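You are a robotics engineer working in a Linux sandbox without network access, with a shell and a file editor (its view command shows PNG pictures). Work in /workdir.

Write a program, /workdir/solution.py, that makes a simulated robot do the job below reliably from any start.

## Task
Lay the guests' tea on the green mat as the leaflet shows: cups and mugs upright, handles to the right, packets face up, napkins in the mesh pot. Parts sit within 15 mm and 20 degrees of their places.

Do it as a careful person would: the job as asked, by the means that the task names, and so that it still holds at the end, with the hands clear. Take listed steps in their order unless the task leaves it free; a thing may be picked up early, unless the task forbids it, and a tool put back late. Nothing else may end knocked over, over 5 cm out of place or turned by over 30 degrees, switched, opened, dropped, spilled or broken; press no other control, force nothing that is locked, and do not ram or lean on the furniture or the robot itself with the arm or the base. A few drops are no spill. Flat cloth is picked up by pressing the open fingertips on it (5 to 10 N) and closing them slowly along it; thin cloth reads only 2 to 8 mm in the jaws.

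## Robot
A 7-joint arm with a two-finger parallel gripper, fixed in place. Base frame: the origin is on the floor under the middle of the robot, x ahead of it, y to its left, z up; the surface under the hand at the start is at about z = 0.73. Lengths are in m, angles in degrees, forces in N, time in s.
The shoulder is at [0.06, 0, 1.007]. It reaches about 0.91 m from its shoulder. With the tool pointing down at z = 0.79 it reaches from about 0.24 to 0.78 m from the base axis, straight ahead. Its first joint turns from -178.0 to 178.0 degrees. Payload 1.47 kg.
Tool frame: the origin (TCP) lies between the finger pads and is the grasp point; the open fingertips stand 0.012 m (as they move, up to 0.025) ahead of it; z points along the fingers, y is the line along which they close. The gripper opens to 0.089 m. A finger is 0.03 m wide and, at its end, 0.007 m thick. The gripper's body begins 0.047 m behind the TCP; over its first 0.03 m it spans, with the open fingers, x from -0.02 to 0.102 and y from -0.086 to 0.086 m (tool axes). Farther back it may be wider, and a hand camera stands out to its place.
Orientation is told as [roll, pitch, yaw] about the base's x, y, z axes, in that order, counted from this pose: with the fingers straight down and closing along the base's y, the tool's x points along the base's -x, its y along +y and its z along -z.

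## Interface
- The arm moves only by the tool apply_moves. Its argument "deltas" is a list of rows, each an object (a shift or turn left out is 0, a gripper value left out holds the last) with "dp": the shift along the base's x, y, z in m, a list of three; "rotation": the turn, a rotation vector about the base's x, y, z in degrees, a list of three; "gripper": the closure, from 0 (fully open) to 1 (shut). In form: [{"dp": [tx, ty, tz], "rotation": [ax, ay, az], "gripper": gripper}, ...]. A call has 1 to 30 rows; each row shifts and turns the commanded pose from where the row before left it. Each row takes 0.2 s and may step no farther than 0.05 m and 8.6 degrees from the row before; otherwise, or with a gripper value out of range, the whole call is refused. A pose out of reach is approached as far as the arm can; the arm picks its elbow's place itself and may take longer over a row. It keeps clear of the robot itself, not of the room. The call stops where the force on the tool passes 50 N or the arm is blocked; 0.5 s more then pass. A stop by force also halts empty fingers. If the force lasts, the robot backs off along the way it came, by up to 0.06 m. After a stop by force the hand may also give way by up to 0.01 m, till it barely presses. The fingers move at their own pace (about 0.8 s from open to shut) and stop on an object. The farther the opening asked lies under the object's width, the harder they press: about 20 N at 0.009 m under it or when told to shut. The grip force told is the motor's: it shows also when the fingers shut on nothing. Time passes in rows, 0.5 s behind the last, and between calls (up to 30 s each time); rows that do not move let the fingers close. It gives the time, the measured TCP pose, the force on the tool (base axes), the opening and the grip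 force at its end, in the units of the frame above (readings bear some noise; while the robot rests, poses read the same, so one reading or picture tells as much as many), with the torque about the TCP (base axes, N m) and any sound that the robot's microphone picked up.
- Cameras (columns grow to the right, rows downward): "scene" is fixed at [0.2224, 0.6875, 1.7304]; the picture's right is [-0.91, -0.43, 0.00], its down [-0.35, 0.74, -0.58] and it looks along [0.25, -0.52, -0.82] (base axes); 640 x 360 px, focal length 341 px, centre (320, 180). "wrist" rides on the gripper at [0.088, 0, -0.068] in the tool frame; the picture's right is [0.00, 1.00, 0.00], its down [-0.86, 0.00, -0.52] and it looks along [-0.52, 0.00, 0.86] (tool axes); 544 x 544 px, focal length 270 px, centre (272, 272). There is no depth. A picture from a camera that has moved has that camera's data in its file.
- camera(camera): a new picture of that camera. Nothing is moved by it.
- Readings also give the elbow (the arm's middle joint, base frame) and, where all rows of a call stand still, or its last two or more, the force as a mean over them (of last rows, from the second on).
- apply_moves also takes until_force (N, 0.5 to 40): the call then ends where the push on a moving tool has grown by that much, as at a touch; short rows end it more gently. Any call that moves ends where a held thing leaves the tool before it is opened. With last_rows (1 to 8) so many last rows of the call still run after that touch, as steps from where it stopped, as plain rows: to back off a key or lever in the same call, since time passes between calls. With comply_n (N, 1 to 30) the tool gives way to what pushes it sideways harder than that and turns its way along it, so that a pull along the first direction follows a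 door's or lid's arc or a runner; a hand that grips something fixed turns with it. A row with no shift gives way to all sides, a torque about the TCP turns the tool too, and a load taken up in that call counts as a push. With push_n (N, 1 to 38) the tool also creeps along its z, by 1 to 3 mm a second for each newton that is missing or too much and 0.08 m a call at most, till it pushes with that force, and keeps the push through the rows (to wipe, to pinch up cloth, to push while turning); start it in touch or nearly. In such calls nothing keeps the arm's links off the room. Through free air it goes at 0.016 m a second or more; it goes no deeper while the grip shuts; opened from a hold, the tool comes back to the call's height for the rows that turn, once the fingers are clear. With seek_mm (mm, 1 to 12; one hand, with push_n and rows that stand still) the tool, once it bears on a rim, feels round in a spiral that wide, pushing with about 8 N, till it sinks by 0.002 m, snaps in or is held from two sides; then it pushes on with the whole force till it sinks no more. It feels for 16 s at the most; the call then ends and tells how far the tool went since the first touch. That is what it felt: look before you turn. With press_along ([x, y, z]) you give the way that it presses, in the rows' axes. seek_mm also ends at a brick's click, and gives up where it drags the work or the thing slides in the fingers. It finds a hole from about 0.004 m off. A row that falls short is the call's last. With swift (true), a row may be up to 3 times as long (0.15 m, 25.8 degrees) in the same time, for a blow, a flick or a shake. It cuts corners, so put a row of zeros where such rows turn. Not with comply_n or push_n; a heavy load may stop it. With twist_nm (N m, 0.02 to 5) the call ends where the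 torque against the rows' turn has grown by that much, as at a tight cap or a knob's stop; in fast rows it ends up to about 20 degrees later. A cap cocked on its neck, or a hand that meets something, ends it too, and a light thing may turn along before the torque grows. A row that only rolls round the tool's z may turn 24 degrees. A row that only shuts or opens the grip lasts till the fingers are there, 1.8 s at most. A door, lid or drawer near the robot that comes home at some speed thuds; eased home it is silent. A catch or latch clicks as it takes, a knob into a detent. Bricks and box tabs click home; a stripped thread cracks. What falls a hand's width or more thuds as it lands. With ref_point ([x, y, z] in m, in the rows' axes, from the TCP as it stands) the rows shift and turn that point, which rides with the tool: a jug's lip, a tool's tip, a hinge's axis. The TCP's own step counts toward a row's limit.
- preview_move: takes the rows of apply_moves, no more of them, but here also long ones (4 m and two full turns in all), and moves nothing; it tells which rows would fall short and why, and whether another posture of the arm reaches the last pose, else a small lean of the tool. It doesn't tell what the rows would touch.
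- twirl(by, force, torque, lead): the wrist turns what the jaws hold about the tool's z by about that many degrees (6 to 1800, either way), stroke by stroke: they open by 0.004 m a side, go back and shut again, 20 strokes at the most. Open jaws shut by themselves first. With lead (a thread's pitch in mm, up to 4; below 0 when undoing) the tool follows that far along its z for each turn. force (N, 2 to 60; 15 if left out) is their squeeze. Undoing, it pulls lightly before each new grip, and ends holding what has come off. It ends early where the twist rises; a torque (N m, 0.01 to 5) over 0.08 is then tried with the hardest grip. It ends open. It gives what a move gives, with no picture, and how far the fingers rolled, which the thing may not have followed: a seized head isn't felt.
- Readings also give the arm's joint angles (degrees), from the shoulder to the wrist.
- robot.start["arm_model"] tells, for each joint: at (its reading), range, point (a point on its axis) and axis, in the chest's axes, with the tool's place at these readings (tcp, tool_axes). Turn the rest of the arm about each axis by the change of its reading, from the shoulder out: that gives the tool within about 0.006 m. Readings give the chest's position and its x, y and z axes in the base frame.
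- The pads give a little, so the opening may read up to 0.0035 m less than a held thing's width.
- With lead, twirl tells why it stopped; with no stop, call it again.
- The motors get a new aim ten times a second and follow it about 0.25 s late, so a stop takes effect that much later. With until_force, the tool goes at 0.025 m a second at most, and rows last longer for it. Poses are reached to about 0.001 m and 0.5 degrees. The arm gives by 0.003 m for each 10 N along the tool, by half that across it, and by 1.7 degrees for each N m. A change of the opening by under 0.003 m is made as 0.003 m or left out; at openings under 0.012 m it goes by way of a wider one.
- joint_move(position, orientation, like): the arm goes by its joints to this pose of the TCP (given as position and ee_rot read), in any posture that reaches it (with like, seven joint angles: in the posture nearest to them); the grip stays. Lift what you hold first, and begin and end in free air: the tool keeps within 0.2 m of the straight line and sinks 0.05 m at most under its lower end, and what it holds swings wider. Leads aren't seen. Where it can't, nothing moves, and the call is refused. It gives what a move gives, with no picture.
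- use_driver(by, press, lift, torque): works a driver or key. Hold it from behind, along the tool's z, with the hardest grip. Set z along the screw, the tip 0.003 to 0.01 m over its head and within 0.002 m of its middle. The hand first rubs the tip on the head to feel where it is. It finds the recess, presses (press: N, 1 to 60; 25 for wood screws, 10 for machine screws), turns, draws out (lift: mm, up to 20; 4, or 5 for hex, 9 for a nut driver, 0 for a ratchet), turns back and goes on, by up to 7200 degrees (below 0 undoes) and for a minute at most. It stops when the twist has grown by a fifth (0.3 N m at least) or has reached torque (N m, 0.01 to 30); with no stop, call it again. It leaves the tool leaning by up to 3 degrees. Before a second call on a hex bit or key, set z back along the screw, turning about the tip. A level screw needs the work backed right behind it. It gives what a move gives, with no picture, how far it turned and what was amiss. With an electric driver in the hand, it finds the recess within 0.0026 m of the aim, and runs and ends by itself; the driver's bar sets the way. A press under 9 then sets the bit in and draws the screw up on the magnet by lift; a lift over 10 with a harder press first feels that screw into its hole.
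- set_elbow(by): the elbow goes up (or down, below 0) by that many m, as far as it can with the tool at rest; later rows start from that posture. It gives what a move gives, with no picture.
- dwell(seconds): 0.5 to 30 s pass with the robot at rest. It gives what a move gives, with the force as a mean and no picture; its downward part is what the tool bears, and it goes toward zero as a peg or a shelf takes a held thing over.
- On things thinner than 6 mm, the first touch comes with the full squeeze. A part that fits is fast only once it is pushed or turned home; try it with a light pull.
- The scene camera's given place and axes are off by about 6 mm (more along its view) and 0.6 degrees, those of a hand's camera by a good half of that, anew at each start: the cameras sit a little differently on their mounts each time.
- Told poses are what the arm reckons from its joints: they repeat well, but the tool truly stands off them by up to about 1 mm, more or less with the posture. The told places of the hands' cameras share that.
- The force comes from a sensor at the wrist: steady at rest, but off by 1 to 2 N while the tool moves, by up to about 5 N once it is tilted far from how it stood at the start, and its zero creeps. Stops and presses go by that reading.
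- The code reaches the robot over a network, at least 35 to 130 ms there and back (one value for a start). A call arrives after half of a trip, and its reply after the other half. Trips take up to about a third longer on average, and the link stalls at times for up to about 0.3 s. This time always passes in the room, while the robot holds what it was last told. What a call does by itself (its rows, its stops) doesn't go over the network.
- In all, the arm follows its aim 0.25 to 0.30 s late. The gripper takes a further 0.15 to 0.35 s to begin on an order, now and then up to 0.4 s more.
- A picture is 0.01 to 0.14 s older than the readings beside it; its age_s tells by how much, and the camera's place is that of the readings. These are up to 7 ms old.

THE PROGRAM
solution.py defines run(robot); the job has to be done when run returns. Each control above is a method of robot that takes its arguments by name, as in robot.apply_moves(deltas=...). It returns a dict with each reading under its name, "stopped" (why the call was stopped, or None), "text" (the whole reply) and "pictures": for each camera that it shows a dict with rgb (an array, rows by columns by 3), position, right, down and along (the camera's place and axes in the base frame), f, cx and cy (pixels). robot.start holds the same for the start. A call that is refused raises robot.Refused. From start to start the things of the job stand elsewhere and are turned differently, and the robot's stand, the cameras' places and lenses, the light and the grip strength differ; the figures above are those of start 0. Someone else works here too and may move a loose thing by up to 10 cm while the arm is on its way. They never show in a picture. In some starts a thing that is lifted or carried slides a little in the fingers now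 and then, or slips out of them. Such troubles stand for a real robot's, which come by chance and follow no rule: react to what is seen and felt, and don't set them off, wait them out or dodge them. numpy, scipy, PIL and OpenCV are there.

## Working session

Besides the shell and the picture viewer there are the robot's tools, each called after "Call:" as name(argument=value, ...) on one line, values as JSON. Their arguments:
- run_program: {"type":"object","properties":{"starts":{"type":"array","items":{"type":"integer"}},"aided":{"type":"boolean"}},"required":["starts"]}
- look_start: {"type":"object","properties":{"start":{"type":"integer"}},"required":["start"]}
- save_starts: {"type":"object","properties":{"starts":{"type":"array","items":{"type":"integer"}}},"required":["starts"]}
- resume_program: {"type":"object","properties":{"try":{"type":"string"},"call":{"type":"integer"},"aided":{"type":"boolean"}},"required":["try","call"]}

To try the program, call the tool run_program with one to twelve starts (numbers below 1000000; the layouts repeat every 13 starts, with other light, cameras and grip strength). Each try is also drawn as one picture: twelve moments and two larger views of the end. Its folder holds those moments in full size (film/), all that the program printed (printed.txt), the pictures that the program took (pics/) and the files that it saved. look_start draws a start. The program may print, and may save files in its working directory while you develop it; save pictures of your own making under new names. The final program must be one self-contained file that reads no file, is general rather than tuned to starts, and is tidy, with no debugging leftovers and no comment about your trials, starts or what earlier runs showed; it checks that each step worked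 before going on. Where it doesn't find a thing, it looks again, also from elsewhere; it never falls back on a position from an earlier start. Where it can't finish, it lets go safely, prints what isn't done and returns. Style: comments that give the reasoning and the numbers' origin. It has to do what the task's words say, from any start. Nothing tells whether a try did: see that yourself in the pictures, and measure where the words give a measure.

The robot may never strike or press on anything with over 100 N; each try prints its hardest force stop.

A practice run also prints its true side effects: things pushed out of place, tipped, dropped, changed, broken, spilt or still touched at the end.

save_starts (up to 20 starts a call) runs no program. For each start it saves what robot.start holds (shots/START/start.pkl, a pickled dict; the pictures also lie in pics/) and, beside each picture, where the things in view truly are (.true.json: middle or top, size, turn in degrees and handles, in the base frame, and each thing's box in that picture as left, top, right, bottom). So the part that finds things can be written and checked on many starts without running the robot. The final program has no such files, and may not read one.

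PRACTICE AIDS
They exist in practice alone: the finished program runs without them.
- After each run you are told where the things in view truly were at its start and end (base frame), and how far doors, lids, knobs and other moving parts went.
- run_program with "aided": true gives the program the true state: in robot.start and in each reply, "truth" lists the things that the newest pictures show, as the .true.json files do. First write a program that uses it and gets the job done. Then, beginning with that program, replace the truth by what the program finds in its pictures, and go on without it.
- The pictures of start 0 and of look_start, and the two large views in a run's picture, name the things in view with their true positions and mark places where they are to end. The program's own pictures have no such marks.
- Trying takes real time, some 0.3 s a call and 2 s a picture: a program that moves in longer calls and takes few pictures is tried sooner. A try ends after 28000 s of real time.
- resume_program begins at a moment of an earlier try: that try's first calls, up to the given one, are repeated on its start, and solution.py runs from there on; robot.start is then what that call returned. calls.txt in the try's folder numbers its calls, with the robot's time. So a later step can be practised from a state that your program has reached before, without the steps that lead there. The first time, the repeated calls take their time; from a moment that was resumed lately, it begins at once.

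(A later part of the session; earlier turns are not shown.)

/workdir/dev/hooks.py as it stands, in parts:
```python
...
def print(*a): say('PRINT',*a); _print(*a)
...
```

View /workdir/runs/058_start216/film.png

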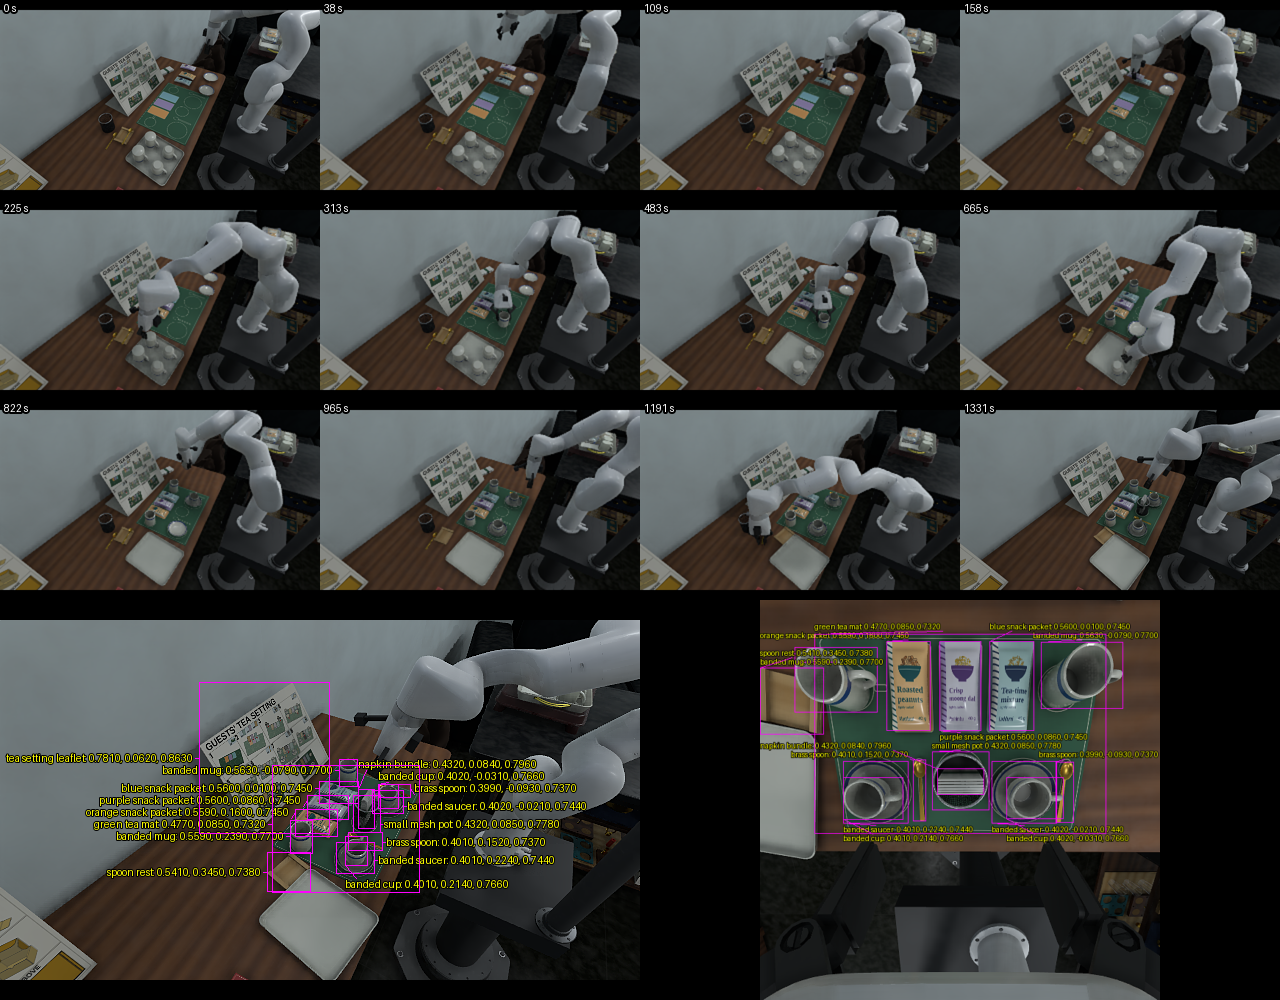

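```bash
cd /workdir && ls runs/058_start216 runs/058_start216/film; ls runs/058_start216/pics | wc -l; cat runs/058_start216/printed.txt | head; ls -d runs/*start190 runs/*start203; grep -v "  #" runs/056_start190/log.txt | grep -n -i spoon | head -40; cat /tmp/sp.py
```

```text
runs/058_start216:
calls.txt
film
film.png
pics
printed.txt
solution.py

runs/058_start216/film:
00_0s.png
01_38s.png
02_109s.png
03_158s.png
04_225s.png
05_313s.png
06_483s.png
07_665s.png
08_822s.png
09_965s.png
10_1191s.png
11_1331s.png
164
runs/056_start190
runs/057_start203
11:FOUND spoon ('(0.137 0.313 -0.004 -82)', 0)
12:FOUND spoon ('(0.202 0.370 -0.004 -81)', 0)
47:NOT THERE spoon
98:NOT THERE spoon
149:LOOK spoon 0 (0.140 0.311 -0.004 -82) ERR [-1.8 -1. ] dyaw 0 tilt 0 foot 0.741
150:FETCH spoon [-0.045  0.     0.028] yaw -0 lean 15
156:LOOK spoon 0 (-0.075 -0.176 0.000 0) ERR [-0.3  1.6] dyaw 0 tilt 0 foot 0.734
159:LOOK spoon 0 (0.202 0.369 -0.004 -82) ERR [-1.3 -1.7] dyaw 0 tilt 0 foot 0.730
160:DRAW spoon True
165:LOOK spoon 0 (0.195 0.365 -0.004 -75) ERR [-0.4  1.1] dyaw 3 tilt 0 foot 0.730
166:NOT THERE spoon
167:PRINT mishap look spoon | it is no longer where it was
170:LOOK spoon 0 (0.195 0.365 -0.004 -75) ERR [-0.2  0.9] dyaw 3 tilt 0 foot 0.730
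171:DRAW spoon True
176:LOOK spoon 0 (0.177 0.318 -0.004 -64) ERR [-0.7 -0.2] dyaw 2 tilt 0 foot 0.730
177:FETCH spoon [-0.045  0.     0.028] yaw -0 lean 15
183:LOOK spoon 0 (-0.073 0.069 0.000 -0) ERR [1.5 0.9] dyaw 1 tilt 0 foot 0.734
import sys,glob,pickle; sys.path.insert(0,'/workdir')
from core import *
from PIL import Image
ims=[]
for a in sys.argv[2:]:
    r,k=a.split(':'); d=sorted(glob.glob('/workdir/runs/*'+r))[-1]; p=pickle.load(open('%s/p%03d.pkl'%(d,int(k)),'rb'))
    rgb=cv2.imdecode(p['rgb'],1)[30:430,72:472].copy(); cv2.putText(rgb,a,(3,14),0,.5,(255,255,0),1); ims.append(rgb)
    for t in p['truth']:
        if sys.argv[1] in t['name']: print(a,p['tag'],{k:v for k,v in t.items() if k not in('box','size')})
ims+=[0*ims[0]]*(-len(ims)%min(4,len(ims)))
c=min(4,len(ims))
Image.fromarray(np.vstack([np.hstack(ims[i:i+c]) for i in range(0,len(ims),c)])).save('/workdir/view/s.png')
```

```bash
cd /workdir && ls runs/058_start216/pics | sed -n '100,164p' | tr '\n' ' '; echo; grep -n -E "camera|push_n" runs/058_start216/calls.txt | sed -n '55,90p' | cut -c1-200; sed -n '/FETCH spoon/,$p' runs/056_start190/log.txt | head -90 | cut -c1-220
```

```text
493_wrist.png 497_wrist.json 497_wrist.png 516_wrist.json 516_wrist.png 521_wrist.json 521_wrist.png 532_wrist.json 532_wrist.png 552_wrist.json 552_wrist.png 559_wrist.json 559_wrist.png 563_wrist.json 563_wrist.png 571_wrist.json 571_wrist.png 574_wrist.json 574_wrist.png 577_wrist.json 577_wrist.png 586_wrist.json 586_wrist.png 588_wrist.json 588_wrist.png 592_wrist.json 592_wrist.png 603_wrist.json 603_wrist.png 605_wrist.json 605_wrist.png 609_wrist.json 609_wrist.png 619_wrist.json 619_wrist.png 621_wrist.json 621_wrist.png 624_wrist.json 624_wrist.png 628_wrist.json 628_wrist.png 638_wrist.json 638_wrist.png 644_wrist.json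 644_wrist.png 660_wrist.json 660_wrist.png 663_wrist.json 663_wrist.png 669_wrist.json 669_wrist.png 687_wrist.json 687_wrist.png 690_wrist.json 690_wrist.png 695_wrist.json 695_wrist.png 711_wrist.json 711_wrist.png 713_wrist.json 713_wrist.png 719_wrist.json 719_wrist.png 723_wrist.json 723_wrist.png 
510:510 994.9 s camera
518:518 1014.7 s camera
520:520 1017.9 s camera
523:523 1027.5 s camera
532:532 1047.3 s camera
534:534 1050.1 s camera
538:538 1061.2 s camera
548:548 1078.9 s camera
550:550 1081.4 s camera
554:554 1100.5 s camera
564:564 1124.0 s camera
566:566 1127.0 s camera
568:568 1129.8 s camera
572:572 1147.5 s camera
582:582 1169.5 s camera
588:588 1184.9 s camera
603:603 1216.0 s camera
606:606 1222.9 s camera
612:612 1231.8 s camera
629:629 1264.0 s camera
632:632 1271.2 s camera
637:637 1278.7 s camera
653:653 1314.0 s camera
655:655 1317.6 s camera
660:660 1324.3 s camera
664:664 1331.3 s camera
FETCH spoon [-0.045  0.     0.028] yaw -0 lean 15
  #524 apply n1 g t992 p[0.6184, 0.3493, 0.8932] F[0.9, -0.7, 0.5] w0.0216/0 q[23, 36, 7, 83, 12, 55, -68]  
  #525 apply n11 t995 p[0.6203, 0.3637, 0.8838] F[0.8, -0.7, 0.7] w0.0216/0 q[27, 38, 2, 79, 15, 56, -40]  
  #526 apply n11 t999 p[0.6194, 0.3813, 0.8736] F[1.0, -0.7, 0.7] w0.0216/0 q[32, 41, -2, 76, 19, 57, -9]  
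  #527 apply n10 t1001 p[0.6191, 0.3962, 0.8652] F[0.8, -0.7, 0.9] w0.0216/0 q[36, 44, -7, 73, 22, 58, 20]  
  #528 apply n10 t1004 p[0.6167, 0.4113, 0.8554] F[0.9, -0.6, 0.8] w0.0216/0 q[39, 46, -11, 71, 26, 58, 48]  
  #529 apply n10 t1007 p[0.6141, 0.4272, 0.8457] F[0.9, -0.4, 0.7] w0.0216/0 q[43, 49, -15, 68, 29, 60, 76]  
  #530 apply n10 t1009 p[0.6103, 0.4402, 0.8374] F[1.0, -0.6, 0.8] w0.0216/0 q[47, 52, -20, 66, 34, 61, 102]  
  #531 set_e n0 t1010 p[0.6102, 0.4405, 0.8379] F[0.8, -0.5, 0.8] w0.0216/0 q[40, 50, -8, 66, 24, 58, 106]  
  #532 pic 56 fetch spoon
  #533 apply n4 u t1013 p[0.6102, 0.4406, 0.7753] F[0.7, -0.5, 0.7] w0.0216/0 q[40, 56, -7, 68, 25, 52, 104]  
  #534 apply n12 u t1015 p[0.6108, 0.4404, 0.7677] F[0.8, -0.4, 1.3] w0.0216/0 q[40, 56, -7, 68, 25, 52, 104] stopped in row 7: the force on the tool changed by as much as was asked; the commanded pose now lies on the ro
  #535 apply n1 t1016 p[0.6109, 0.4404, 0.7677] F[0.9, -0.3, 1.0] w0.0216/0 q[40, 56, -7, 68, 25, 52, 104]  
  #536 apply n1 g t1018 p[0.6109, 0.4404, 0.7678] F[0.8, -0.4, 1.1] w0.0083/22 q[40, 56, -7, 68, 25, 52, 104]  
DELIVER (-0.076 -0.178 0.000 0)
  #537 apply n12 t1022 p[0.4374, 0.34, 0.8002] F[0.8, -0.6, 0.8] w0.0083/22 q[39, 21, -2, 119, 24, 42, 74]  
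  #538 apply n11 t1025 p[0.4221, 0.1284, 0.8114] F[0.7, -0.6, 0.6] w0.0083/22 q[22, 7, -8, 136, 15, 50, 32]  
  #539 apply n11 t1028 p[0.3553, -0.0928, 0.8414] F[1.0, -0.7, 0.8] w0.0083/22 q[7, -8, -22, 146, -8, 57, -9]  
  #540 set_e n0 t1028 p[0.3551, -0.0924, 0.8414] F[0.9, -0.5, 0.5] w0.0083/22 q[7, -8, -22, 146, -8, 57, -9]  
  #541 apply n4 u t1032 p[0.3549, -0.0923, 0.7742] F[1.1, -0.6, 0.8] w0.0083/22 q[7, 3, -22, 149, -4, 42, -12]  
  #542 apply n12 u t1034 p[0.355, -0.0919, 0.7614] F[0.6, -0.5, 1.1] w0.0083/22 q[7, 5, -22, 149, -3, 40, -13] stopped in row 8: the force on the tool changed by as much as was asked; the commanded pose now lies on the r
  #543 apply n1 g t1035 p[0.355, -0.0919, 0.7614] F[0.8, -0.4, 0.7] w0.0144/0 q[7, 5, -22, 149, -3, 40, -13]  
  #544 apply n3 t1036 p[0.3554, -0.0928, 0.8221] F[0.8, -0.5, 1.2] w0.0144/0 q[6, -6, -22, 148, -7, 52, -10]  
  #545 set_e n0 t1037 p[0.3551, -0.0927, 0.8216] F[0.9, -0.4, 1.0] w0.0144/0 q[6, -5, -22, 147, -7, 52, -10]  
  #546 apply n1 g t1039 p[0.3551, -0.0927, 0.8216] F[0.8, -0.4, 0.8] w0.0889/0 q[6, -5, -22, 147, -7, 52, -10]  
  #547 apply n10 t1042 p[0.3479, -0.1052, 0.8595] F[1.0, -0.5, 0.6] w0.0889/0 q[4, -20, -30, 153, -2, 50, -42]  
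  #548 set_e n0 t1043 p[0.348, -0.1051, 0.8593] F[1.1, -0.4, 0.7] w0.0889/0 q[4, -20, -30, 153, -2, 50, -42]  
  #549 apply n10 t1045 p[0.335, -0.1351, 0.8977] F[1.4, -0.4, 0.5] w0.0889/0 q[0, -38, -37, 160, -9, 48, -65]  
  #550 set_e n0 t1046 p[0.3351, -0.135, 0.8976] F[1.2, -0.1, 0.9] w0.0889/0 q[-16, -33, -20, 160, 6, 47, -77]  
  #551 pic 57 look spoon
  finds [(0.96, 0, '(-0.075 -0.176 0.000 0)')]
NOT THERE blue packet
NOT THERE mug
FACE False 0.23
LOOK spoon 0 (-0.075 -0.176 0.000 0) ERR [-0.3  1.6] dyaw 0 tilt 0 foot 0.734
  #552 apply n12 t1050 p[0.3905, -0.01, 0.8964] F[1.0, -0.4, 0.9] w0.0889/0 q[-6, -29, 2, 159, 7, 40, -47]  
  #553 apply n11 t1053 p[0.5077, 0.2226, 0.8942] F[1.1, -0.5, 0.8] w0.0889/0 q[3, 4, 24, 130, -8, 35, -6]  
  #554 set_e n0 t1054 p[0.5075, 0.2222, 0.8942] F[1.1, -0.4, 0.8] w0.0889/0 q[3, 4, 24, 130, -8, 35, -7]  
  #555 apply n11 t1057 p[0.6266, 0.427, 0.8936] F[1.3, -0.3, 1.0] w0.0889/0 q[21, 42, 22, 76, -18, 49, 6]  
  #556 set_e n0 t1058 p[0.6262, 0.427, 0.8941] F[1.4, -0.2, 0.6] w0.0889/0 q[28, 41, 12, 77, -10, 48, 2]  
  #557 pic 58 look spoon
  finds [(0.92, 0, '(0.202 0.369 -0.004 -82)')]
FACE False 0.14
LOOK spoon 0 (0.202 0.369 -0.004 -82) ERR [-1.3 -1.7] dyaw 0 tilt 0 foot 0.730
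  #558 apply n1 g t1064 p[0.6262, 0.427, 0.8938] F[1.3, -0.1, 0.7] w0.0000/16 q[28, 41, 12, 77, -10, 48, 2]  
  #559 apply n8 t1066 p[0.6578, 0.4305, 0.8665] F[1.3, 0.0, 0.9] w0.0000/16 q[41, 51, -1, 63, -20, 54, 26]  
  #560 apply n8 t1069 p[0.6816, 0.4208, 0.8395] F[1.2, -0.1, 0.3] w0.0000/16 q[52, 58, -16, 61, -31, 51, 54]  
  #561 set_e n0 t1070 p[0.682, 0.4208, 0.8388] F[1.3, 0.0, 0.3] w0.0000/16 q[52, 58, -16, 61, -31, 51, 53]  
  #562 pic 59 look spoon
  #563 apply n4 u t1073 p[0.6815, 0.4206, 0.7741] F[1.3, 0.0, 0.5] w0.0000/16 q[51, 65, -16, 60, -32, 47, 57]  
  #564 apply n12 u t1075 p[0.6818, 0.421, 0.7631] F[0.9, -0.4, 1.2] w0.0000/16 q[51, 66, -16, 59, -32, 47, 58] stopped in row 9: the force on the tool changed by as much as was asked; the commanded pose now lies on the r
  #565 apply n30 u t1082 p[0.5832, 0.3217, 0.7569] F[3.4, 1.7, 4.5] w0.0000/16 q[63, 43, -27, 106, -46, 28, 75]  
  #566 apply n2 t1083 p[0.5834, 0.3211, 0.7757] F[1.4, 0.1, 0.5] w0.0000/16 q[62, 40, -26, 106, -45, 29, 73]  
  #567 apply n3 t1084 p[0.583, 0.3224, 0.8261] F[1.3, 0.1, 0.3] w0.0000/16 q[63, 34, -26, 107, -44, 34, 69]  
  #568 set_e n0 t1086 p[0.5833, 0.3222, 0.8261] F[1.2, -0.3, 0.2] w0.0000/16 q[46, 31, -6, 106, -57, 41, 76]  
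DRAW spoon True
  #569 apply n1 g t1087 p[0.5835, 0.322, 0.8261] F[1.5, -0.3, 0.3] w0.0889/0 q[46, 31, -6, 106, -57, 41, 76]  
  #570 apply n12 t1091 p[0.513, 0.3593, 0.8939] F[1.2, -0.2, 0.3] w0.0889/0 q[31, 16, 10, 113, -18, 38, 44]  
  #571 pic 60 look spoon
  finds [(0.93, 0, '(0.196 0.365 -0.004 -76)')]
NOT THERE pot
  #572 apply n12 t1094 p[0.6026, 0.4547, 0.8936] F[1.2, -0.6, 0.4] w0.0889/0 q[36, 42, 10, 73, -19, 53, 43]  
  #573 pic 61 look spoon
  finds [(0.93, 0, '(0.195 0.365 -0.004 -75)')]
  #574 apply n8 t1097 p[0.6165, 0.4027, 0.7957] F[1.0, -0.1, 0.7] w0.0889/0 q[32, 45, 8, 86, -20, 37, 42]  
  #575 pic 62 look spoon
FACE False -0.09
LOOK spoon 0 (0.195 0.365 -0.004 -75) ERR [-0.4  1.1] dyaw 3 tilt 0 foot 0.730
  #576 apply n1 g t1105 p[0.6164, 0.4031, 0.7958] F[1.5, 0.0, 0.8] w0.0000/16 q[32, 45, 7, 86, -21, 37, 42]  
  #577 apply n8 t1107 p[0.6583, 0.4085, 0.8175] F[1.4, -0.1, 0.8] w0.0000/16 q[41, 54, -3, 66, -21, 52, 64]  
  #578 apply n8 t1110 p[0.6806, 0.4143, 0.84] F[1.6, -0.2, 0.6] w0.0000/16 q[48, 64, -12, 47, -23, 64, 87]  
  #579 pic 63 look spoon
NOT THERE spoon
PRINT mishap look spoon | it is no longer where it was
  #580 apply n1 g t1112 p[0.6805, 0.4143, 0.8394] F[1.5, -0.3, 0.6] w0.0886/0 q[48, 64, -12, 47, -23, 64, 87]  
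  #581 apply n8 t1114 p[0.6039, 0.4824, 0.8944] F[1.3, -0.4, 0.6] w0.0886/0 q[46, 53, 0, 52, -15, 67, 66]  
  #582 pic 64 look spoon
  #583 apply n12 t1118 p[0.5353, 0.2957, 0.9486] F[1.3, -0.1, 0.8] w0.0886/0 q[37, 11, -2, 110, -15, 50, 60]  
  #584 apply n12 t1120 p[0.4118, 0.103, 1.0045] F[1.6, -0.2, 0.8] w0.0886/0 q[30, -32, -8, 144, -17, 56, 46]  
  #585 pic 65 final
  finds [(0.93, 0, '(0.195 0.365 -0.004 -75)')]
  #586 apply n12 t1125 p[0.56, 0.2584, 0.9001] F[1.4, -0.1, 0.8] w0.0886/0 q[33, 15, -2, 114, -20, 42, 61]  
  #587 apply n12 t1128 p[0.6178, 0.4303, 0.7953] F[1.4, -0.4, 1.0] w0.0886/0 q[41, 52, 0, 72, -18, 49, 67]  
  #588 pic 66 final
FACE False -0.07
LOOK spoon 0 (0.195 0.365 -0.004 -75) ERR [-0.2  0.9] dyaw 3 tilt 0 foot 0.730
  #589 apply n1 g t1138 p[0.6181, 0.4301, 0.7956] F[1.3, -0.5, 0.9] w0.0000/16 q[41, 52, 0, 72, -18, 49, 67]  
  #590 apply n10 t1140 p[0.6803, 0.4186, 0.8397] F[1.1, -0.1, 0.6] w0.0000/17 q[49, 64, -11, 49, -33, 64, 59]  
  #591 pic 67 final
  #592 apply n4 u t1144 p[0.6797, 0.4189, 0.7738] F[1.5, 0.0, 0.9] w0.0000/17 q[49, 70, -12, 47, -34, 60, 62]  
```

```bash
cd /workdir && python3 - <<'E'
import glob,cv2,numpy as np
fs=sorted(glob.glob('runs/058_start216/pics/*wrist.png'))
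print([f[-13:-10] for f in fs][50:])
sel=[f for f in fs if f[-13:-10] in ('552','559','563','571','574','577','586','588')]
ims=[]
for f in sel:
    im=cv2.imread(f)[20:440,62:482].copy(); cv2.putText(im,f[-13:-10],(3,14),0,.5,(0,255,255),1); ims.append(im)
cv2.imwrite('view/s.png',np.vstack([np.hstack(ims[:4]),np.hstack(ims[4:])]))
E
```

```text
['516', '521', '532', '552', '559', '563', '571', '574', '577', '586', '588', '592', '603', '605', '609', '619', '621', '624', '628', '638', '644', '660', '663', '669', '687', '690', '695', '711', '713', '719', '723']
```

View /workdir/view/s.png

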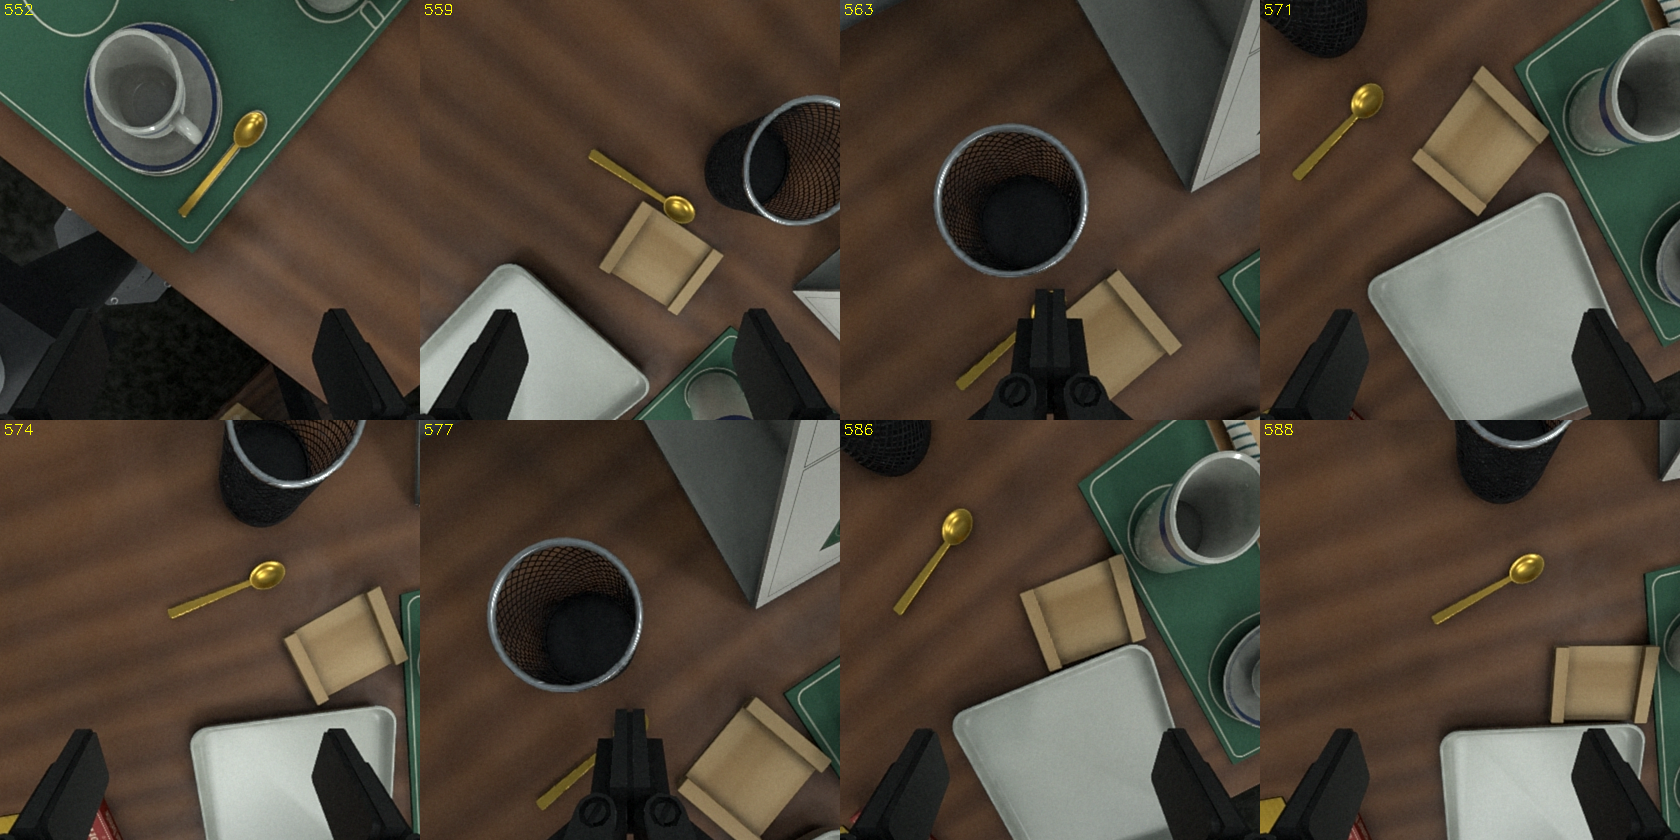

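```bash
cd /workdir && cat src/3_pictures.py src/4_finding.py; ls dev; cat dev/all.sh
```

```text
# ---------------------------------------------------------------------------- pictures

# Colours are given as lightness, red over green, and green over blue. All are logarithms, which
# turns a camera's brightness and tint into offsets; white paper is about (0, 0, 0).
TO_COLOUR = np.array([[1 / 3, 1 / 3, 1 / 3], [1, -1, 0], [0, 1, -1]])
LIGHT, RED, YELLOW = np.eye(3)


class Shot:
    """A picture's colours, with the camera's pose. Pixels that the hand hides are NaN."""

    def __init__(self, picture, hand=None, width=OPEN, roll=0.0, errors=np.zeros(8), tint=0.0):
        self.pose = self.told = shift(*picture["position"])
        self.told[:3, :3] = np.column_stack([picture["right"], picture["down"], picture["along"]])
        self.focal, self.centre = picture["f"], np.array([picture["cx"], picture["cy"]]) - 0.5
        # A slight blur and 6 added counts keep down the grain.
        smooth = cv2.GaussianBlur(picture["rgb"].astype(np.float32), (0, 0), 0.7) + 6
        self.colours = (np.log(smooth) @ TO_COLOUR.T - tint).astype(np.float32)
        if hand is not None:
            self.wrist = hand @ turn(Z, -roll)
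            self.correct(errors)
            hidden = np.zeros(self.colours.shape[:2], np.uint8)
            corners = np.array(list(itertools.product((-1, 1), repeat=3)))
            for balls, side in itertools.product((finger_balls(width), knuckle_balls(width)), (-1, 1)):
                balls = balls[balls[:, 1] * side > 0]
                points = (balls[:, None, :3] + (balls[:, None, 3:] + 0.001) * corners).reshape(-1, 3)
                cv2.fillConvexPoly(hidden, cv2.convexHull(self.pixels(apply(hand, points)).astype(np.int32)), 1)
            hidden[int(0.8 * len(hidden)):] = 1         # the gripper's body fills the lowest fifth
            self.colours[hidden > 0] = np.nan

    def correct(self, errors):
        """Takes in how the hand camera is off: six values for its mounting, and two for a lean of the wrist.

        The lean comes from the arm's joints, so it does not turn with the roll of the last one.
        """
        self.errors = errors
        self.pose = self.wrist @ turn((*errors[6:], 0), 1.0) @ inverse(self.wrist) @ self.told @ nudge(errors[:6])

    def pixels(self, points):
        local = (points - self.pose[:3, 3]) @ self.pose[:3, :3]
        return local[..., :2] * (self.focal / np.maximum(local[..., 2:], 0.005)) + self.centre

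    def at(self, pixels):
        """The colours at an array (n, m, 2) of pixels, NaN where they are not seen."""
        pixels = pixels.astype(np.float32)
        return np.concatenate([cv2.remap(self.colours, pixels[first:first + 30000], None, cv2.INTER_LINEAR,
                                         borderValue=(np.nan,) * 3) for first in range(0, len(pixels), 30000)])

    def sample(self, points):
        return self.at(self.pixels(points))


def ramp(values, low, high):
    return np.clip((values - low) / (high - low), 0, 1)


def grid(centre, half_x, half_y, step):
    """A level grid (n, m, 3) of points in the frame of a pose."""
    x, y = np.meshgrid(*(np.arange(-round(half / step), round(half / step) + 1) * step
                         for half in (half_x, half_y)), indexing="ij")
    return apply(centre, np.stack([x, y, 0 * x], axis=-1))


# ---------------------------------------------------------------------------- the mat

# What is printed on the mat, in its frame, measured in close pictures.
MAT_HALF, MAT_THICKNESS = (0.155, 0.210), 0.004
MAT_BORDER = (0.151, 0.206)
FIELDS = {"orange": (0.082, 0.075), "purple": (0.082, 0.0), "blue": (0.082, -0.075)}
MUG_PLACES = (0.085, 0.166), (0.085, -0.152)
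SAUCER_PLACES = (-0.075, 0.141), (-0.075, -0.105)
SPOON_PLACES = (-0.0755, 0.068), (-0.0755, -0.178)
POT_PLACE = (-0.045, 0.0)
MAT_COLOUR = np.array([-1.03, -0.42, 0.19])
MAT_RINGS = ([(place, 0.033) for place in MUG_PLACES] + [(place, 0.056) for place in SAUCER_PLACES]
             + [(POT_PLACE, 0.040)])


def find_mat(shot, height):
    """The mat's pose to about a grid step, and a score up to 1.

    It is a green rectangle with the three fields as a gap in its far half.
    """
    step = 0.005
    points = grid(shift(0.25, 0, height), 0.95, 1.1, step)
    _, red, yellow = np.moveaxis(np.nan_to_num(shot.sample(points)), -1, 0)
    greenness = ramp((np.minimum(-red, yellow) - red) / 2, 0.05, 0.2) * (yellow > 0)
    best = (0.0, None)
    for yaw in range(-180, 180, 3):
        x, y, _ = np.moveaxis(grid(turn(Z, -yaw), 0.3, 0.3, step), -1, 0)
        beyond = np.maximum(np.abs(x) - MAT_HALF[0], np.abs(y) - MAT_HALF[1])
        pattern = np.where(beyond < 0, 1.0, np.where(beyond < 0.025, -1.0, 0.0))
        pattern[(np.abs(x - FIELDS["purple"][0]) < 0.061) & (np.abs(y) < 0.107)] = -1
        scores = cv2.filter2D(greenness, -1, pattern / (pattern > 0).sum())
        if scores.max() > best[0]:
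            best = scores.max(), shift(*points[np.unravel_index(scores.argmax(), scores.shape)]) @ turn(Z, yaw)
    return best


def calibrate(shots, mat, corrected=False, levelled=True):
    """Fits the mat's pose and the hand camera's errors to the printed lines.

    With corrected those errors are taken as known, and with levelled the mat's height.
    Returns both, and the share of the lines that lie within a pixel of where they should.
    """
    lines = [polygon(rectangle(*MAT_BORDER), 0.008)]
    lines += [polygon(circle(radius) + (*place, 0), 0.008) for place, radius in MAT_RINGS]
    points, tangents = (np.vstack(column) for column in zip(*lines))
    known = shots[0].errors
    # The values count in units of how far each may be off: the mat roughly found, the camera as the interface says.
    doubt = np.array([0.02, 0.02, 0.01, 5, 0.004, 0.004, 0.01, 0.5, 0.5, 0.5, 0.3, 0.3])
    doubt[2] *= not levelled
    doubt[4:] *= not corrected

    def unpack(values):
        values = values * doubt
        return shift(*values[:3]) @ mat @ turn(Z, values[3]), known + values[4:]

    def project(values, points):
        pose, errors = unpack(values)
        for shot in shots:
            shot.correct(errors)
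        return np.array([shot.pixels(apply(pose, points)) for shot in shots])

    values = np.zeros(len(doubt))
    for reach in (12, 8, 4, 3, 3):
        pixels = project(values, points)
        across = unit(project(values, points + 0.001 * tangents) - pixels)[..., ::-1] * (1, -1)
        steps = np.arange(-reach - 2, reach + 2.1, 0.25)
        light = np.array([shot.at(start[:, None] + way[:, None] * steps[:, None])[..., 0]
                          for shot, start, way in zip(shots, pixels, across)])
        ridge = np.nan_to_num(light[..., 8:-8] - np.maximum(light[..., :-16], light[..., 16:]))
        ridge = ndimage.gaussian_filter1d(ridge, 2)
        seen = ridge.max(axis=-1) > 0.1
        found = pixels + across * steps[8:-8][ridge.argmax(axis=-1)][..., None]

        def misses(values):
            return np.r_[((project(values, points) - found) * across).sum(axis=-1)[seen], 0.5 * values]

        values = optimize.least_squares(misses, values, loss="cauchy", f_scale=reach / 6).x
    good = (np.abs(misses(values)[:-len(doubt)]) < 1).sum()
    return *unpack(values), good / np.isfinite(light).all(axis=-1).sum()

# ---------------------------------------------------------------------------- finding things

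# Colours as ranges (low, high), from pictures of the things in light and in shade.
WHITE = (-1.15, -0.06, -0.05), (0.6, 0.07, 0.10)
SHADED_WHITE = (-3.0, -0.08, -0.08), (0.6, 0.09, 0.16)
BLACK = (-4.0, -0.15, -0.15), (-1.5, 0.30, 0.22)
MESH = (-4.0, -0.15, -0.15), (-1.3, 0.18, 0.18)
WOOD = (-1.9, 0.27, 0.12), (-0.9, 0.40, 0.33)
BRASS = (-1.6, 0.05, 0.58), (0.0, 0.36, 1.5)
GREEN = (-1.6, -0.52, 0.10), (-0.7, -0.28, 0.27)
BAND_BLUE = (-2.3, -0.70, -1.0), (-0.4, 0.02, -0.14)


def likeness(colours, wanted):
    """1 within the wanted range, falling to 0 a little outside."""
    excess = np.maximum(np.float32(wanted[0]) - colours, colours - np.float32(wanted[1]))
    return np.clip(1 - (excess / np.float32((0.25, 0.05, 0.05))).max(axis=-1), 0, 1)


class Mark:
    """Something to be seen on a thing: n groups of k probes (k, n, 3) in its frame, and a test of their colours."""

    def __init__(self, probes, test):
        self.probes, self.test = np.array(probes, float), test

    def score(self, shot, poses):
        """How well the mark shows, from 0 to 1, with the thing at each of the poses."""
        points = apply(poses, self.probes.reshape(-1, 3))
        answers = self.test(shot.sample(points).reshape(len(poses), *self.probes.shape))
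        # A third of it may be out of sight for free.
        return np.nansum(answers, axis=1) / np.maximum(np.isfinite(answers).sum(axis=1), 0.67 * self.probes.shape[1])


def patch(points, colour):
    """Points of a given colour."""
    return Mark([points], lambda colours: likeness(colours[:, 0], colour))


def trace(points, colour):
    """Points of which at least one has a given colour."""
    return Mark(points[:, None], lambda colours: likeness(colours, colour).max(axis=1))


def contrast(inner, outer, step):
    """All the inner probes stand out from all the outer ones; step is a clear difference in colour."""
    weights = np.float32(step / (step @ step))

    def test(colours):
        values = colours @ weights
        return np.tanh(np.maximum(values[:, :len(inner)].min(axis=1) - values[:, len(inner):].max(axis=1), 0))

    return Mark([*inner, *outer], test)


def even(points, others):
    """Pairs of points that are equally light, as on one flat face."""
    return Mark([points, others], lambda colours: 1 - ramp(np.abs((colours[:, 0] - colours[:, 1]) @ LIGHT), 0.05, 0.15))


def edge(line, step, gap=0.0018):
    """An outline, running anticlockwise, whose inside stands out from its outside."""
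    points, outward = line[0], unit(np.cross(line[1], Z))
    return contrast([points - gap * outward], [points + gap * outward], step)


def border(line, gap=0.0018):
    """An outline across which the colour changes either way, and more than it does along it."""
    points, along, outward = line[0], gap * line[1], gap * unit(np.cross(line[1], Z))

    def test(colours):
        over, beside = (norm((colours[:, k] - colours[:, k + 1]) * np.float32((1, 2, 2))) for k in (0, 2))
        return np.tanh(np.maximum(over - beside, 0) / 0.05)

    return Mark([points - outward, points + outward, points - along - outward, points + along - outward], test)


def ridge(line, step, gap, inner=(0,)):
    """A line that stands out from what lies on both sides of it, at each of the inner offsets."""
    points, across = line[0], unit(np.cross(line[1], Z))
    return contrast([points + off * across for off in inner], [points - gap * across, points + gap * across], step)


def ring(radius, z, count=24):
    points = circle(radius, z, count)
    return points, unit(np.cross(Z, points))


def arch(radius, x, z):
    """A line over the top of a cylinder that lies along x with its axis at z."""
    angles = np.radians(np.linspace(-55, 55, 9))
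    return np.column_stack([np.full(9, x), radius * np.sin(angles), z + radius * np.cos(angles)]), np.tile(Y, (9, 1))


def upright_poses(points, yaws):
    poses = np.tile(np.eye(4), (len(points), 1, 1))
    poses[:, :3, :3] = Rotation.from_rotvec(np.outer(yaws, Z), degrees=True).as_matrix()
    poses[:, :3, 3] = points
    return poses


def rate(marks, shot, poses):
    """The geometric mean of the marks' scores, so that none may be missing."""
    return np.exp(np.mean([np.log(mark.score(shot, poses) + 0.01) for mark in marks], axis=0))


def polish(shape, shot, pose, marks=None):
    """Climbs from a pose to the one near it that fits the marks best. Returns its score and that pose."""
    steps = np.array(list(itertools.product((0, -1, 1), (0, -1, 1), (0, -1, 1) if shape.marks else (0,))))
    for size in (2, 1, 0.5, 0.25):
        for _ in range(6):
            poses = pose @ upright_poses(0.001 * size * steps * (1, 1, 0), 1.5 * size * steps[:, 2])
            scores = rate(marks or shape.round_marks + shape.marks, shot, poses)
            pose = poses[scores.argmax()]
            if scores.argmax() == 0:
                break
    return scores.max(), pose


def search(shape, shot, points, yaws=range(0, 360, 6)):
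    """Tries the shape at the points (3 mm apart) and turns. Gives a list of (score, pose).

    Marks that look alike from all sides thin out the points before the turns are tried.
    """
    def sift(poses, scores, marks):
        for mark in marks:
            if len(poses):
                answers = mark.score(shot, poses)
                poses, scores = poses[answers > 0.15], (scores * answers)[answers > 0.15]
        best = np.argsort(-scores)[:1500]
        return poses[best], scores[best]

    poses, scores = sift(upright_poses(points, np.zeros(len(points))), np.ones(len(points)), shape.round_marks)
    if shape.marks:
        turns = np.array([turn(Z, yaw) for yaw in yaws])
        poses, _ = sift((poses[:, None] @ turns).reshape(-1, 4, 4), np.repeat(scores, len(turns)), shape.marks)
    found = []
    while len(poses) and len(found) < 6:
        found.append(polish(shape, shot, poses[0]))
        poses = poses[norm(poses[:, :3, 3] - poses[0, :3, 3]) > 0.02]
    return found
all.sh
base.py
cal3.py
cal4.py
cal_old.txt
calset.py
chk.py
cover.py
crop.py
data.py
drop.py
drops.py
e1.py
e2.py
e3.py
e4.py
e5.py
e6.py
e7.py
ed.py
edge.py
fallen.py
g.py
hooks.py
l.sh
lean.py
m.py
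m2.py
mkres.py
mock.py
onsaucer.py
prop.py
res.py
res2.py
sc.py
show.py
slide.py
stuck.py
t0.py
t1.py
t10.py
t11.py
t12.py
t13.py
t14.py
t15.py
t16.py
t17.py
t18.py
t2.py
t3.py
t4.py
t5.py
t6.py
t7.py
t8.py
t9.py
un.py
ushow.py
v.py
vis0.py
why.py
wrap.py
#!/bin/bash
cd /workdir; export OMP_NUM_THREADS=1 OPENBLAS_NUM_THREADS=1
J=""; if [ "$1" = -j ]; then J="-j $2"; shift 2; fi
echo ${@:-0 1 2 3 4 5 6 7 8 9 10 11 12} | tr ' ' '\n' | xargs -P2 -I{} sh -c "timeout 400 python3 dev/mock.py $J {} 2>&1 | tail -3" | sed 's/; looking again//g' | cut -c1-330
```

```bash
cd /workdir && cat dev/ushow.py dev/why.py dev/mkres.py dev/res2.py dev/hooks.py dev/wrap.py | head -260; ls runs/056_start190 | head -30
```

```text
"""ushow.py RUN cols scale idx...: pictures of an unaided try"""
import sys; sys.path.insert(0,'/workdir/dev')
from un import *
F=files(sys.argv[1]); cols=int(sys.argv[2]); sc=float(sys.argv[3]); ims=[]
idx=[k for a in sys.argv[4:] for k in (range(*map(int,a.split(':'))) if ':' in a else [int(a)])]
for k in idx:
    p=load(F[k]); im=cv2.resize(p[0]['rgb'],None,fx=sc,fy=sc,interpolation=cv2.INTER_AREA)
    cv2.putText(im,'%d %s %s'%(k%len(F),os.path.basename(F[k]).split('_')[0],p[1][:3,3].round(2)),(3,14),0,.45,(255,255,0),1); ims.append(im)
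ims+=[0*ims[0]]*(-len(ims)%cols)
Image.fromarray(np.vstack([np.hstack(ims[i:i+cols]) for i in range(0,len(ims),cols)])).save('/workdir/view/s.png'); print(len(F))
import sys; sys.path.insert(0,'/workdir/dev')
from mock import *
def prep(L,upto):
    d=[d for d in SURVEYS if int(d[-2:])%13==L][0]; j=Mock(Fake(start(d))); j.d=d; j.rng=None; j.survey()
    for p in j.room.parts[:upto]: j.wipe(p); p.shape=p.shapes[0]; p.pose=p.target()
    return j
def why(j,p,g=None,pose=None):
    g=g or p.shape.grips; H=(p.pose if pose is None else pose)@g.hands; K=j.arm.kinematics; r=j.room
    q,hit=K.solve(H); q2,hit2=K.solve(g.backed(H,HOVER))
    f=carried(H,np.vstack([finger_balls(g.opening),knuckle_balls(g.opening)])); b=np.hstack([carried(H,BODY_BALLS),K.wrist_balls(q)])
    c=j.planner.strain(H,g.opening,p,g); gf=r.gap(f,p); gb=r.gap(b,p); fl=r.headroom(b)[0]
    print(p.name,uv(j,p.pose),'base',p.pose[:2,3].round(3),'reach',hit.sum(),'hover',(hit&hit2).sum(),'finite',np.isfinite(c).sum(),'of',len(H))
    for i in np.flatnonzero(hit)[np.argsort(c[hit],kind='stable')][:int(os.environ.get('N',6))]:
        print('  ',g.hands[i][:3,3].round(3),'yaw %.0f dir %s'%(yaw_of(g.hands[i]),H[i][:3,2].round(2)),q[i].round().astype(int),hit2[i],'f %.3f b %.3f fl %.3f c %.2f'%(gf[i],gb[i],fl[i],c[i]))
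if __name__=='__main__':
    for a in sys.argv[1:]:
        L,i=map(int,a.split(':')); j=prep(L,i); print('L',L,end=' '); why(j,j.room.parts[i])
"""mkres.py RUN pic : writes dev/res2.py with that try's calibration"""
import sys,glob,pickle
d=sorted(glob.glob('/workdir/runs/*'+sys.argv[1]))[-1]; p=pickle.load(open('%s/p%03d.pkl'%(d,int(sys.argv[2])),'rb'))
m,e,t=p['cal']
open('/workdir/dev/res2.py','w').write('''
def _su3(s):
    mat=np.array(%r); s.errors=np.array(%r); s.tint=np.array(%r)
    s.room, s.home = Room(mat), viewing(mat[:3, 3], bearing(mat[:, 0]), 0, 0.4)
    s.planner = Planner(s.arm, s.room); s.arm.grip(OPEN); s.unwind()
    return s.shoot()
Job.set_up=_su3
_mr=Job.map_room
def _mr2(s,shots):
    r=_mr(s,shots); P=s.room.parts
    for a,b in zip(P,P[1:]):
        if a.name==b.name:
            f=lambda x,y:(x.pose is not None and apart(x.pose,y.place)<.02)
            if f(a,b) or f(b,a): a.shape,a.pose,a.lost,b.shape,b.pose,b.lost=b.shape,b.pose,b.lost,a.shape,a.pose,a.lost
    for p in P:
        if p.lost and LOSTAT:
            p.shape,p.pose,p.lost=p.shapes[0],s.room.mat@shift(*LOSTAT),False
    return r
Job.map_room=_mr2
LOSTAT=%s
'''%(m.tolist(),e.tolist(),t.tolist(),sys.argv[3] if len(sys.argv)>3 else None))

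def _su3(s):
    mat=np.array([[0.9999980510359442, 0.0019743161634345444, 0.0, 0.42685775704087336], [-0.0019743161634345444, 0.9999980510359442, 0.0, -0.015808384442051234], [0.0, 0.0, 1.0, 0.734], [0.0, 0.0, 0.0, 1.0]]); s.errors=np.array([0.0007779350745826385, -0.0008639018518463187, -0.007177223212055154, 0.3518988460821662, -0.2304217014698231, 0.06108055610961394, 0.03308219038594372, 0.004183518014450025]); s.tint=np.array([5.351742057800293, 0.020853830575942978, 0.016273153424263])
    s.room, s.home = Room(mat), viewing(mat[:3, 3], bearing(mat[:, 0]), 0, 0.4)
    s.planner = Planner(s.arm, s.room); s.arm.grip(OPEN); s.unwind()
    return s.shoot()
Job.set_up=_su3
_mr=Job.map_room
def _mr2(s,shots):
    r=_mr(s,shots); P=s.room.parts
    for a,b in zip(P,P[1:]):
        if a.name==b.name:
            f=lambda x,y:(x.pose is not None and apart(x.pose,y.place)<.02)
            if f(a,b) or f(b,a): a.shape,a.pose,a.lost,b.shape,b.pose,b.lost=b.shape,b.pose,b.lost,a.shape,a.pose,a.lost
    for p in P:
        if p.lost and LOSTAT:
            p.shape,p.pose,p.lost=p.shapes[0],s.room.mat@shift(*LOSTAT),False
    return r
Job.map_room=_mr2
LOSTAT=(-0.03,0.1)
_print=print
def print(*a): say('PRINT',*a); _print(*a)
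def _ix(p,sh): return (p.shapes+[sh]).index(sh)
_NAMES={'mug':'banded mug','cup':'banded cup','saucer':'banded saucer','spoon':'brass spoon','pot':'small mesh pot','napkins':'napkin bundle'}
def _true(job,part,near=None):
    n=_NAMES.get(part.name,part.name.replace(' packet',' snack packet')); near=part.pose[:3,3] if near is None else near
    c=[t for t in job.robot.truth or [] if t['name']==n]
    return min(c,key=lambda t:norm(np.array(t['centre'])[:2]-near[:2])) if c else None
def _cmp(job,part):
    t=_true(job,part)
    if t is None: return ''
    y=t['yaw']+(90 if 'packet' in part.name or 'napkin' in part.name else 0); c=np.array(t['centre'],float)
    if part.name in('cup','mug') and t['tilt']%180<20: c[:2]-=np.array([np.cos(np.radians(y)),np.sin(np.radians(y))])*(t['size'][0]-.058)/2
    k=360/part.shape.period
    return 'ERR %s dyaw %.0f tilt %s foot %.3f'%(np.round(1000*(part.pose[:2,3]-c[:2]),1),wrap(k*(bearing(part.pose[:,0])-y))/k if k<3 else 0,t['tilt'],t['foot_top_z'][0])
def _uv(job,p): q=inverse(job.room.mat)@p; return '(%.3f %.3f %.3f %.0f)'%(*q[:3,3],bearing(q[:,0]))
def _hook(cls,name,before=None,after=None):
    if not hasattr(cls,name): return
    f=getattr(cls,name)
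    def g(s,*a,**k):
        if before: before(s,*a,**k)
        t=_time.process_time(); r=f(s,*a,**k); _T[name]=_T.get(name,0)+_time.process_time()-t
        if after: after(s,r,*a,**k)
        return r
    setattr(cls,name,g)
_T={}
def _tag(t): return lambda s,*a,**k:setattr(s.robot,'tag',t+(' '+a[0].name if a and isinstance(a[0],Part) else ''))
_hook(Job,'survey',_tag('survey'),lambda s,r:[say('FOUND',p.name,p.pose is not None and (_uv(s,p.pose),_ix(p,p.shape))) for p in s.room.parts]+[say('FIX',[_uv(s,f.pose) for f in s.room.fixtures[2:]])])
_hook(Job,'hunt',_tag('hunt'),lambda s,r,p:setattr(s.robot,'tag','look '+p.name))
_hook(Job,'look',_tag('look'),lambda s,r,p,*a,**k:say('LOOK',p.name,_ix(p,p.shape),_uv(s,p.pose),_cmp(s,p)))
_hook(Job,'finds',None,lambda s,r,p,*a,**k:s.robot.tag!='survey' and say('  finds',[(round(float(x[0]),2),_ix(p,x[1]),_uv(s,x[2])) for x in r][:4]))
_hook(Job,'fetch',lambda s,p,g,i:(_tag('fetch')(s,p),(h:=g.hands[i]),say('FETCH',p.name,np.round(h[:3,3],3),'yaw %.0f lean %.0f'%(yaw_of(h),np.degrees(np.arccos(-h[2,2]))))))
_hook(Job,'deliver',lambda s,t,*a,**k:say('DELIVER',_uv(s,t)))
for _n in('strain','route','views','transfer','free_spots'): _hook(Planner,_n)
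_hook(Room,'note')
_hook(Job,'recover',lambda s:print('mishap',s.robot.tag,'|',str(__import__('sys').exc_info()[1])[:60]))
_hook(Job,'still_there',None,lambda s,r,p,*a:r or say('NOT THERE',p.name))
_hook(Job,'draw',None,lambda s,r,p:say('DRAW',p.name,r))
_hook(Job,'view',lambda s,pt,d,p=None,*a:p is None and setattr(s.robot,'tag','final'))
_touch=Job.touch
def _t(s,goal,force):
    if s.held and DEV_PICS: s.robot.tag='held '+s.held[0].name; s.robot.note=dict(hand=s.held[2],shape=(s.held[0].shapes+[s.held[0].shape]).index(s.held[0].shape)); s.picture()
    return _touch(s,goal,force)
Job.touch=_t
def _sz(s,p,g,h):
    if DEV_PICS: s.robot.tag='at '+p.name; s.robot.note=dict(hand=h,shape=(p.shapes+[p.shape]).index(p.shape)); s.picture()
_hook(Job,'seize',_sz)
_shoot=Job.picture
def _p(s): s.robot.cal=(s.room.mat if s.room else None,s.errors,s.tint); return _shoot(s)
Job.picture=_p
DEV_PICS=False
_run=run
def run(robot):
    R=Rec(robot)
    try: _run(R)
    except Exception: say(_tb.format_exc()); _print(_tb.format_exc()[-600:])
    say('CPU',{k:round(v,1) for k,v in _T.items()},round(_time.process_time()))
_hook(Job,'face_down',None,lambda s,r,p,sh:say('FACE',r,round(float(rim_light(sh,p.pose)),2)))
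_hook(Room,'move_mat',None,lambda s,r,m:say('MAT MOVED',np.round(m[:3,3],4),round(bearing(m[:,0]),1)))
_hook(Arm,'change_posture',lambda s,p:say('POSTURE',s.joints.round()))
_rc=Job.recover; _dn=[0]
def _rc2(s):
    if any(k in str(__import__('sys').exc_info()[1]) for k in ('no grip','no free')) and _dn[0]<12:
        r=s.room; _dn[0]+=1
        _pk.dump(dict(mat=r.mat,fix=[(f.pose,f.half) for f in r.fixtures],votes=r.votes,cells=r.cells,tag=s.robot.tag,parts=[((p.shapes+p.shapes[0].propped+[FACE_DOWN]).index(p.shape),p.pose,p.lost,p.tried,p.parked) for p in r.parts],q=s.arm.joints,aim=s.arm.aim),open('room%03d.pkl'%s.robot.n,'wb'))
    _rc(s)
Job.recover=_rc2


# ======== dev wrapper
import pickle as _pk, time as _time, traceback as _tb
_L=open('log.txt','w')
def say(*a): _L.write(' '.join(map(str,a))+'\n'); _L.flush()
class Rec:
    def __init__(s,robot): s._r=robot; s.start=robot.start; s.Refused=robot.Refused; s.n=0; s.calls=0; s.last=robot.start; s.truth=robot.start.get('truth'); s.tag=''; s.cal=s.note=None; _pk.dump(robot.start,open('start.pkl','wb'))
    def __getattr__(s,name):
        def f(**kw):
            s.calls+=1
            r=getattr(s._r,name)(**kw)
            if r.get('truth'): s.truth=r['truth']
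            if name=='camera':
                P=dict(r['pictures'][kw['camera']]); P['rgb']=cv2.imencode('.png',P['rgb'])[1]
                _pk.dump(dict(P,reading={k:v for k,v in s.last.items() if k not in('pictures','text','truth')},truth=s.truth,call=s.calls,tag=s.tag,cal=s.cal,note=s.note),open('p%03d.pkl'%s.n,'wb')); say('  #%d pic %d %s'%(s.calls,s.n,s.tag)); s.n+=1
            elif 'position' in r:
                s.last=r; d=kw.get('deltas',[])
                say('  #%d %s n%d%s t%.0f p%s F%s w%.4f/%.0f q%s %s'%(s.calls,name[:5],len(d),' g' if d and 'gripper' in d[0] else ' u' if 'until_force' in kw else '',r['t'],r['position'],r['wrist_force'],r['grip_width'],r['grasp_force'],np.round(r['joint angles']).astype(int).tolist(),(r['stopped'] or '')[:110]),{k:v for k,v in r.items() if 'sound' in k or 'hear' in k} or '')
            return r
        return f
calls.txt
film
film.png
log.txt
p000.pkl
p001.pkl
p002.pkl
p003.pkl
p004.pkl
p005.pkl
p006.pkl
p007.pkl
p008.pkl
p009.pkl
p010.pkl
p011.pkl
p012.pkl
p013.pkl
p014.pkl
p015.pkl
p016.pkl
p017.pkl
p018.pkl
p019.pkl
p020.pkl
p021.pkl
p022.pkl
p023.pkl
p024.pkl
p025.pkl
```

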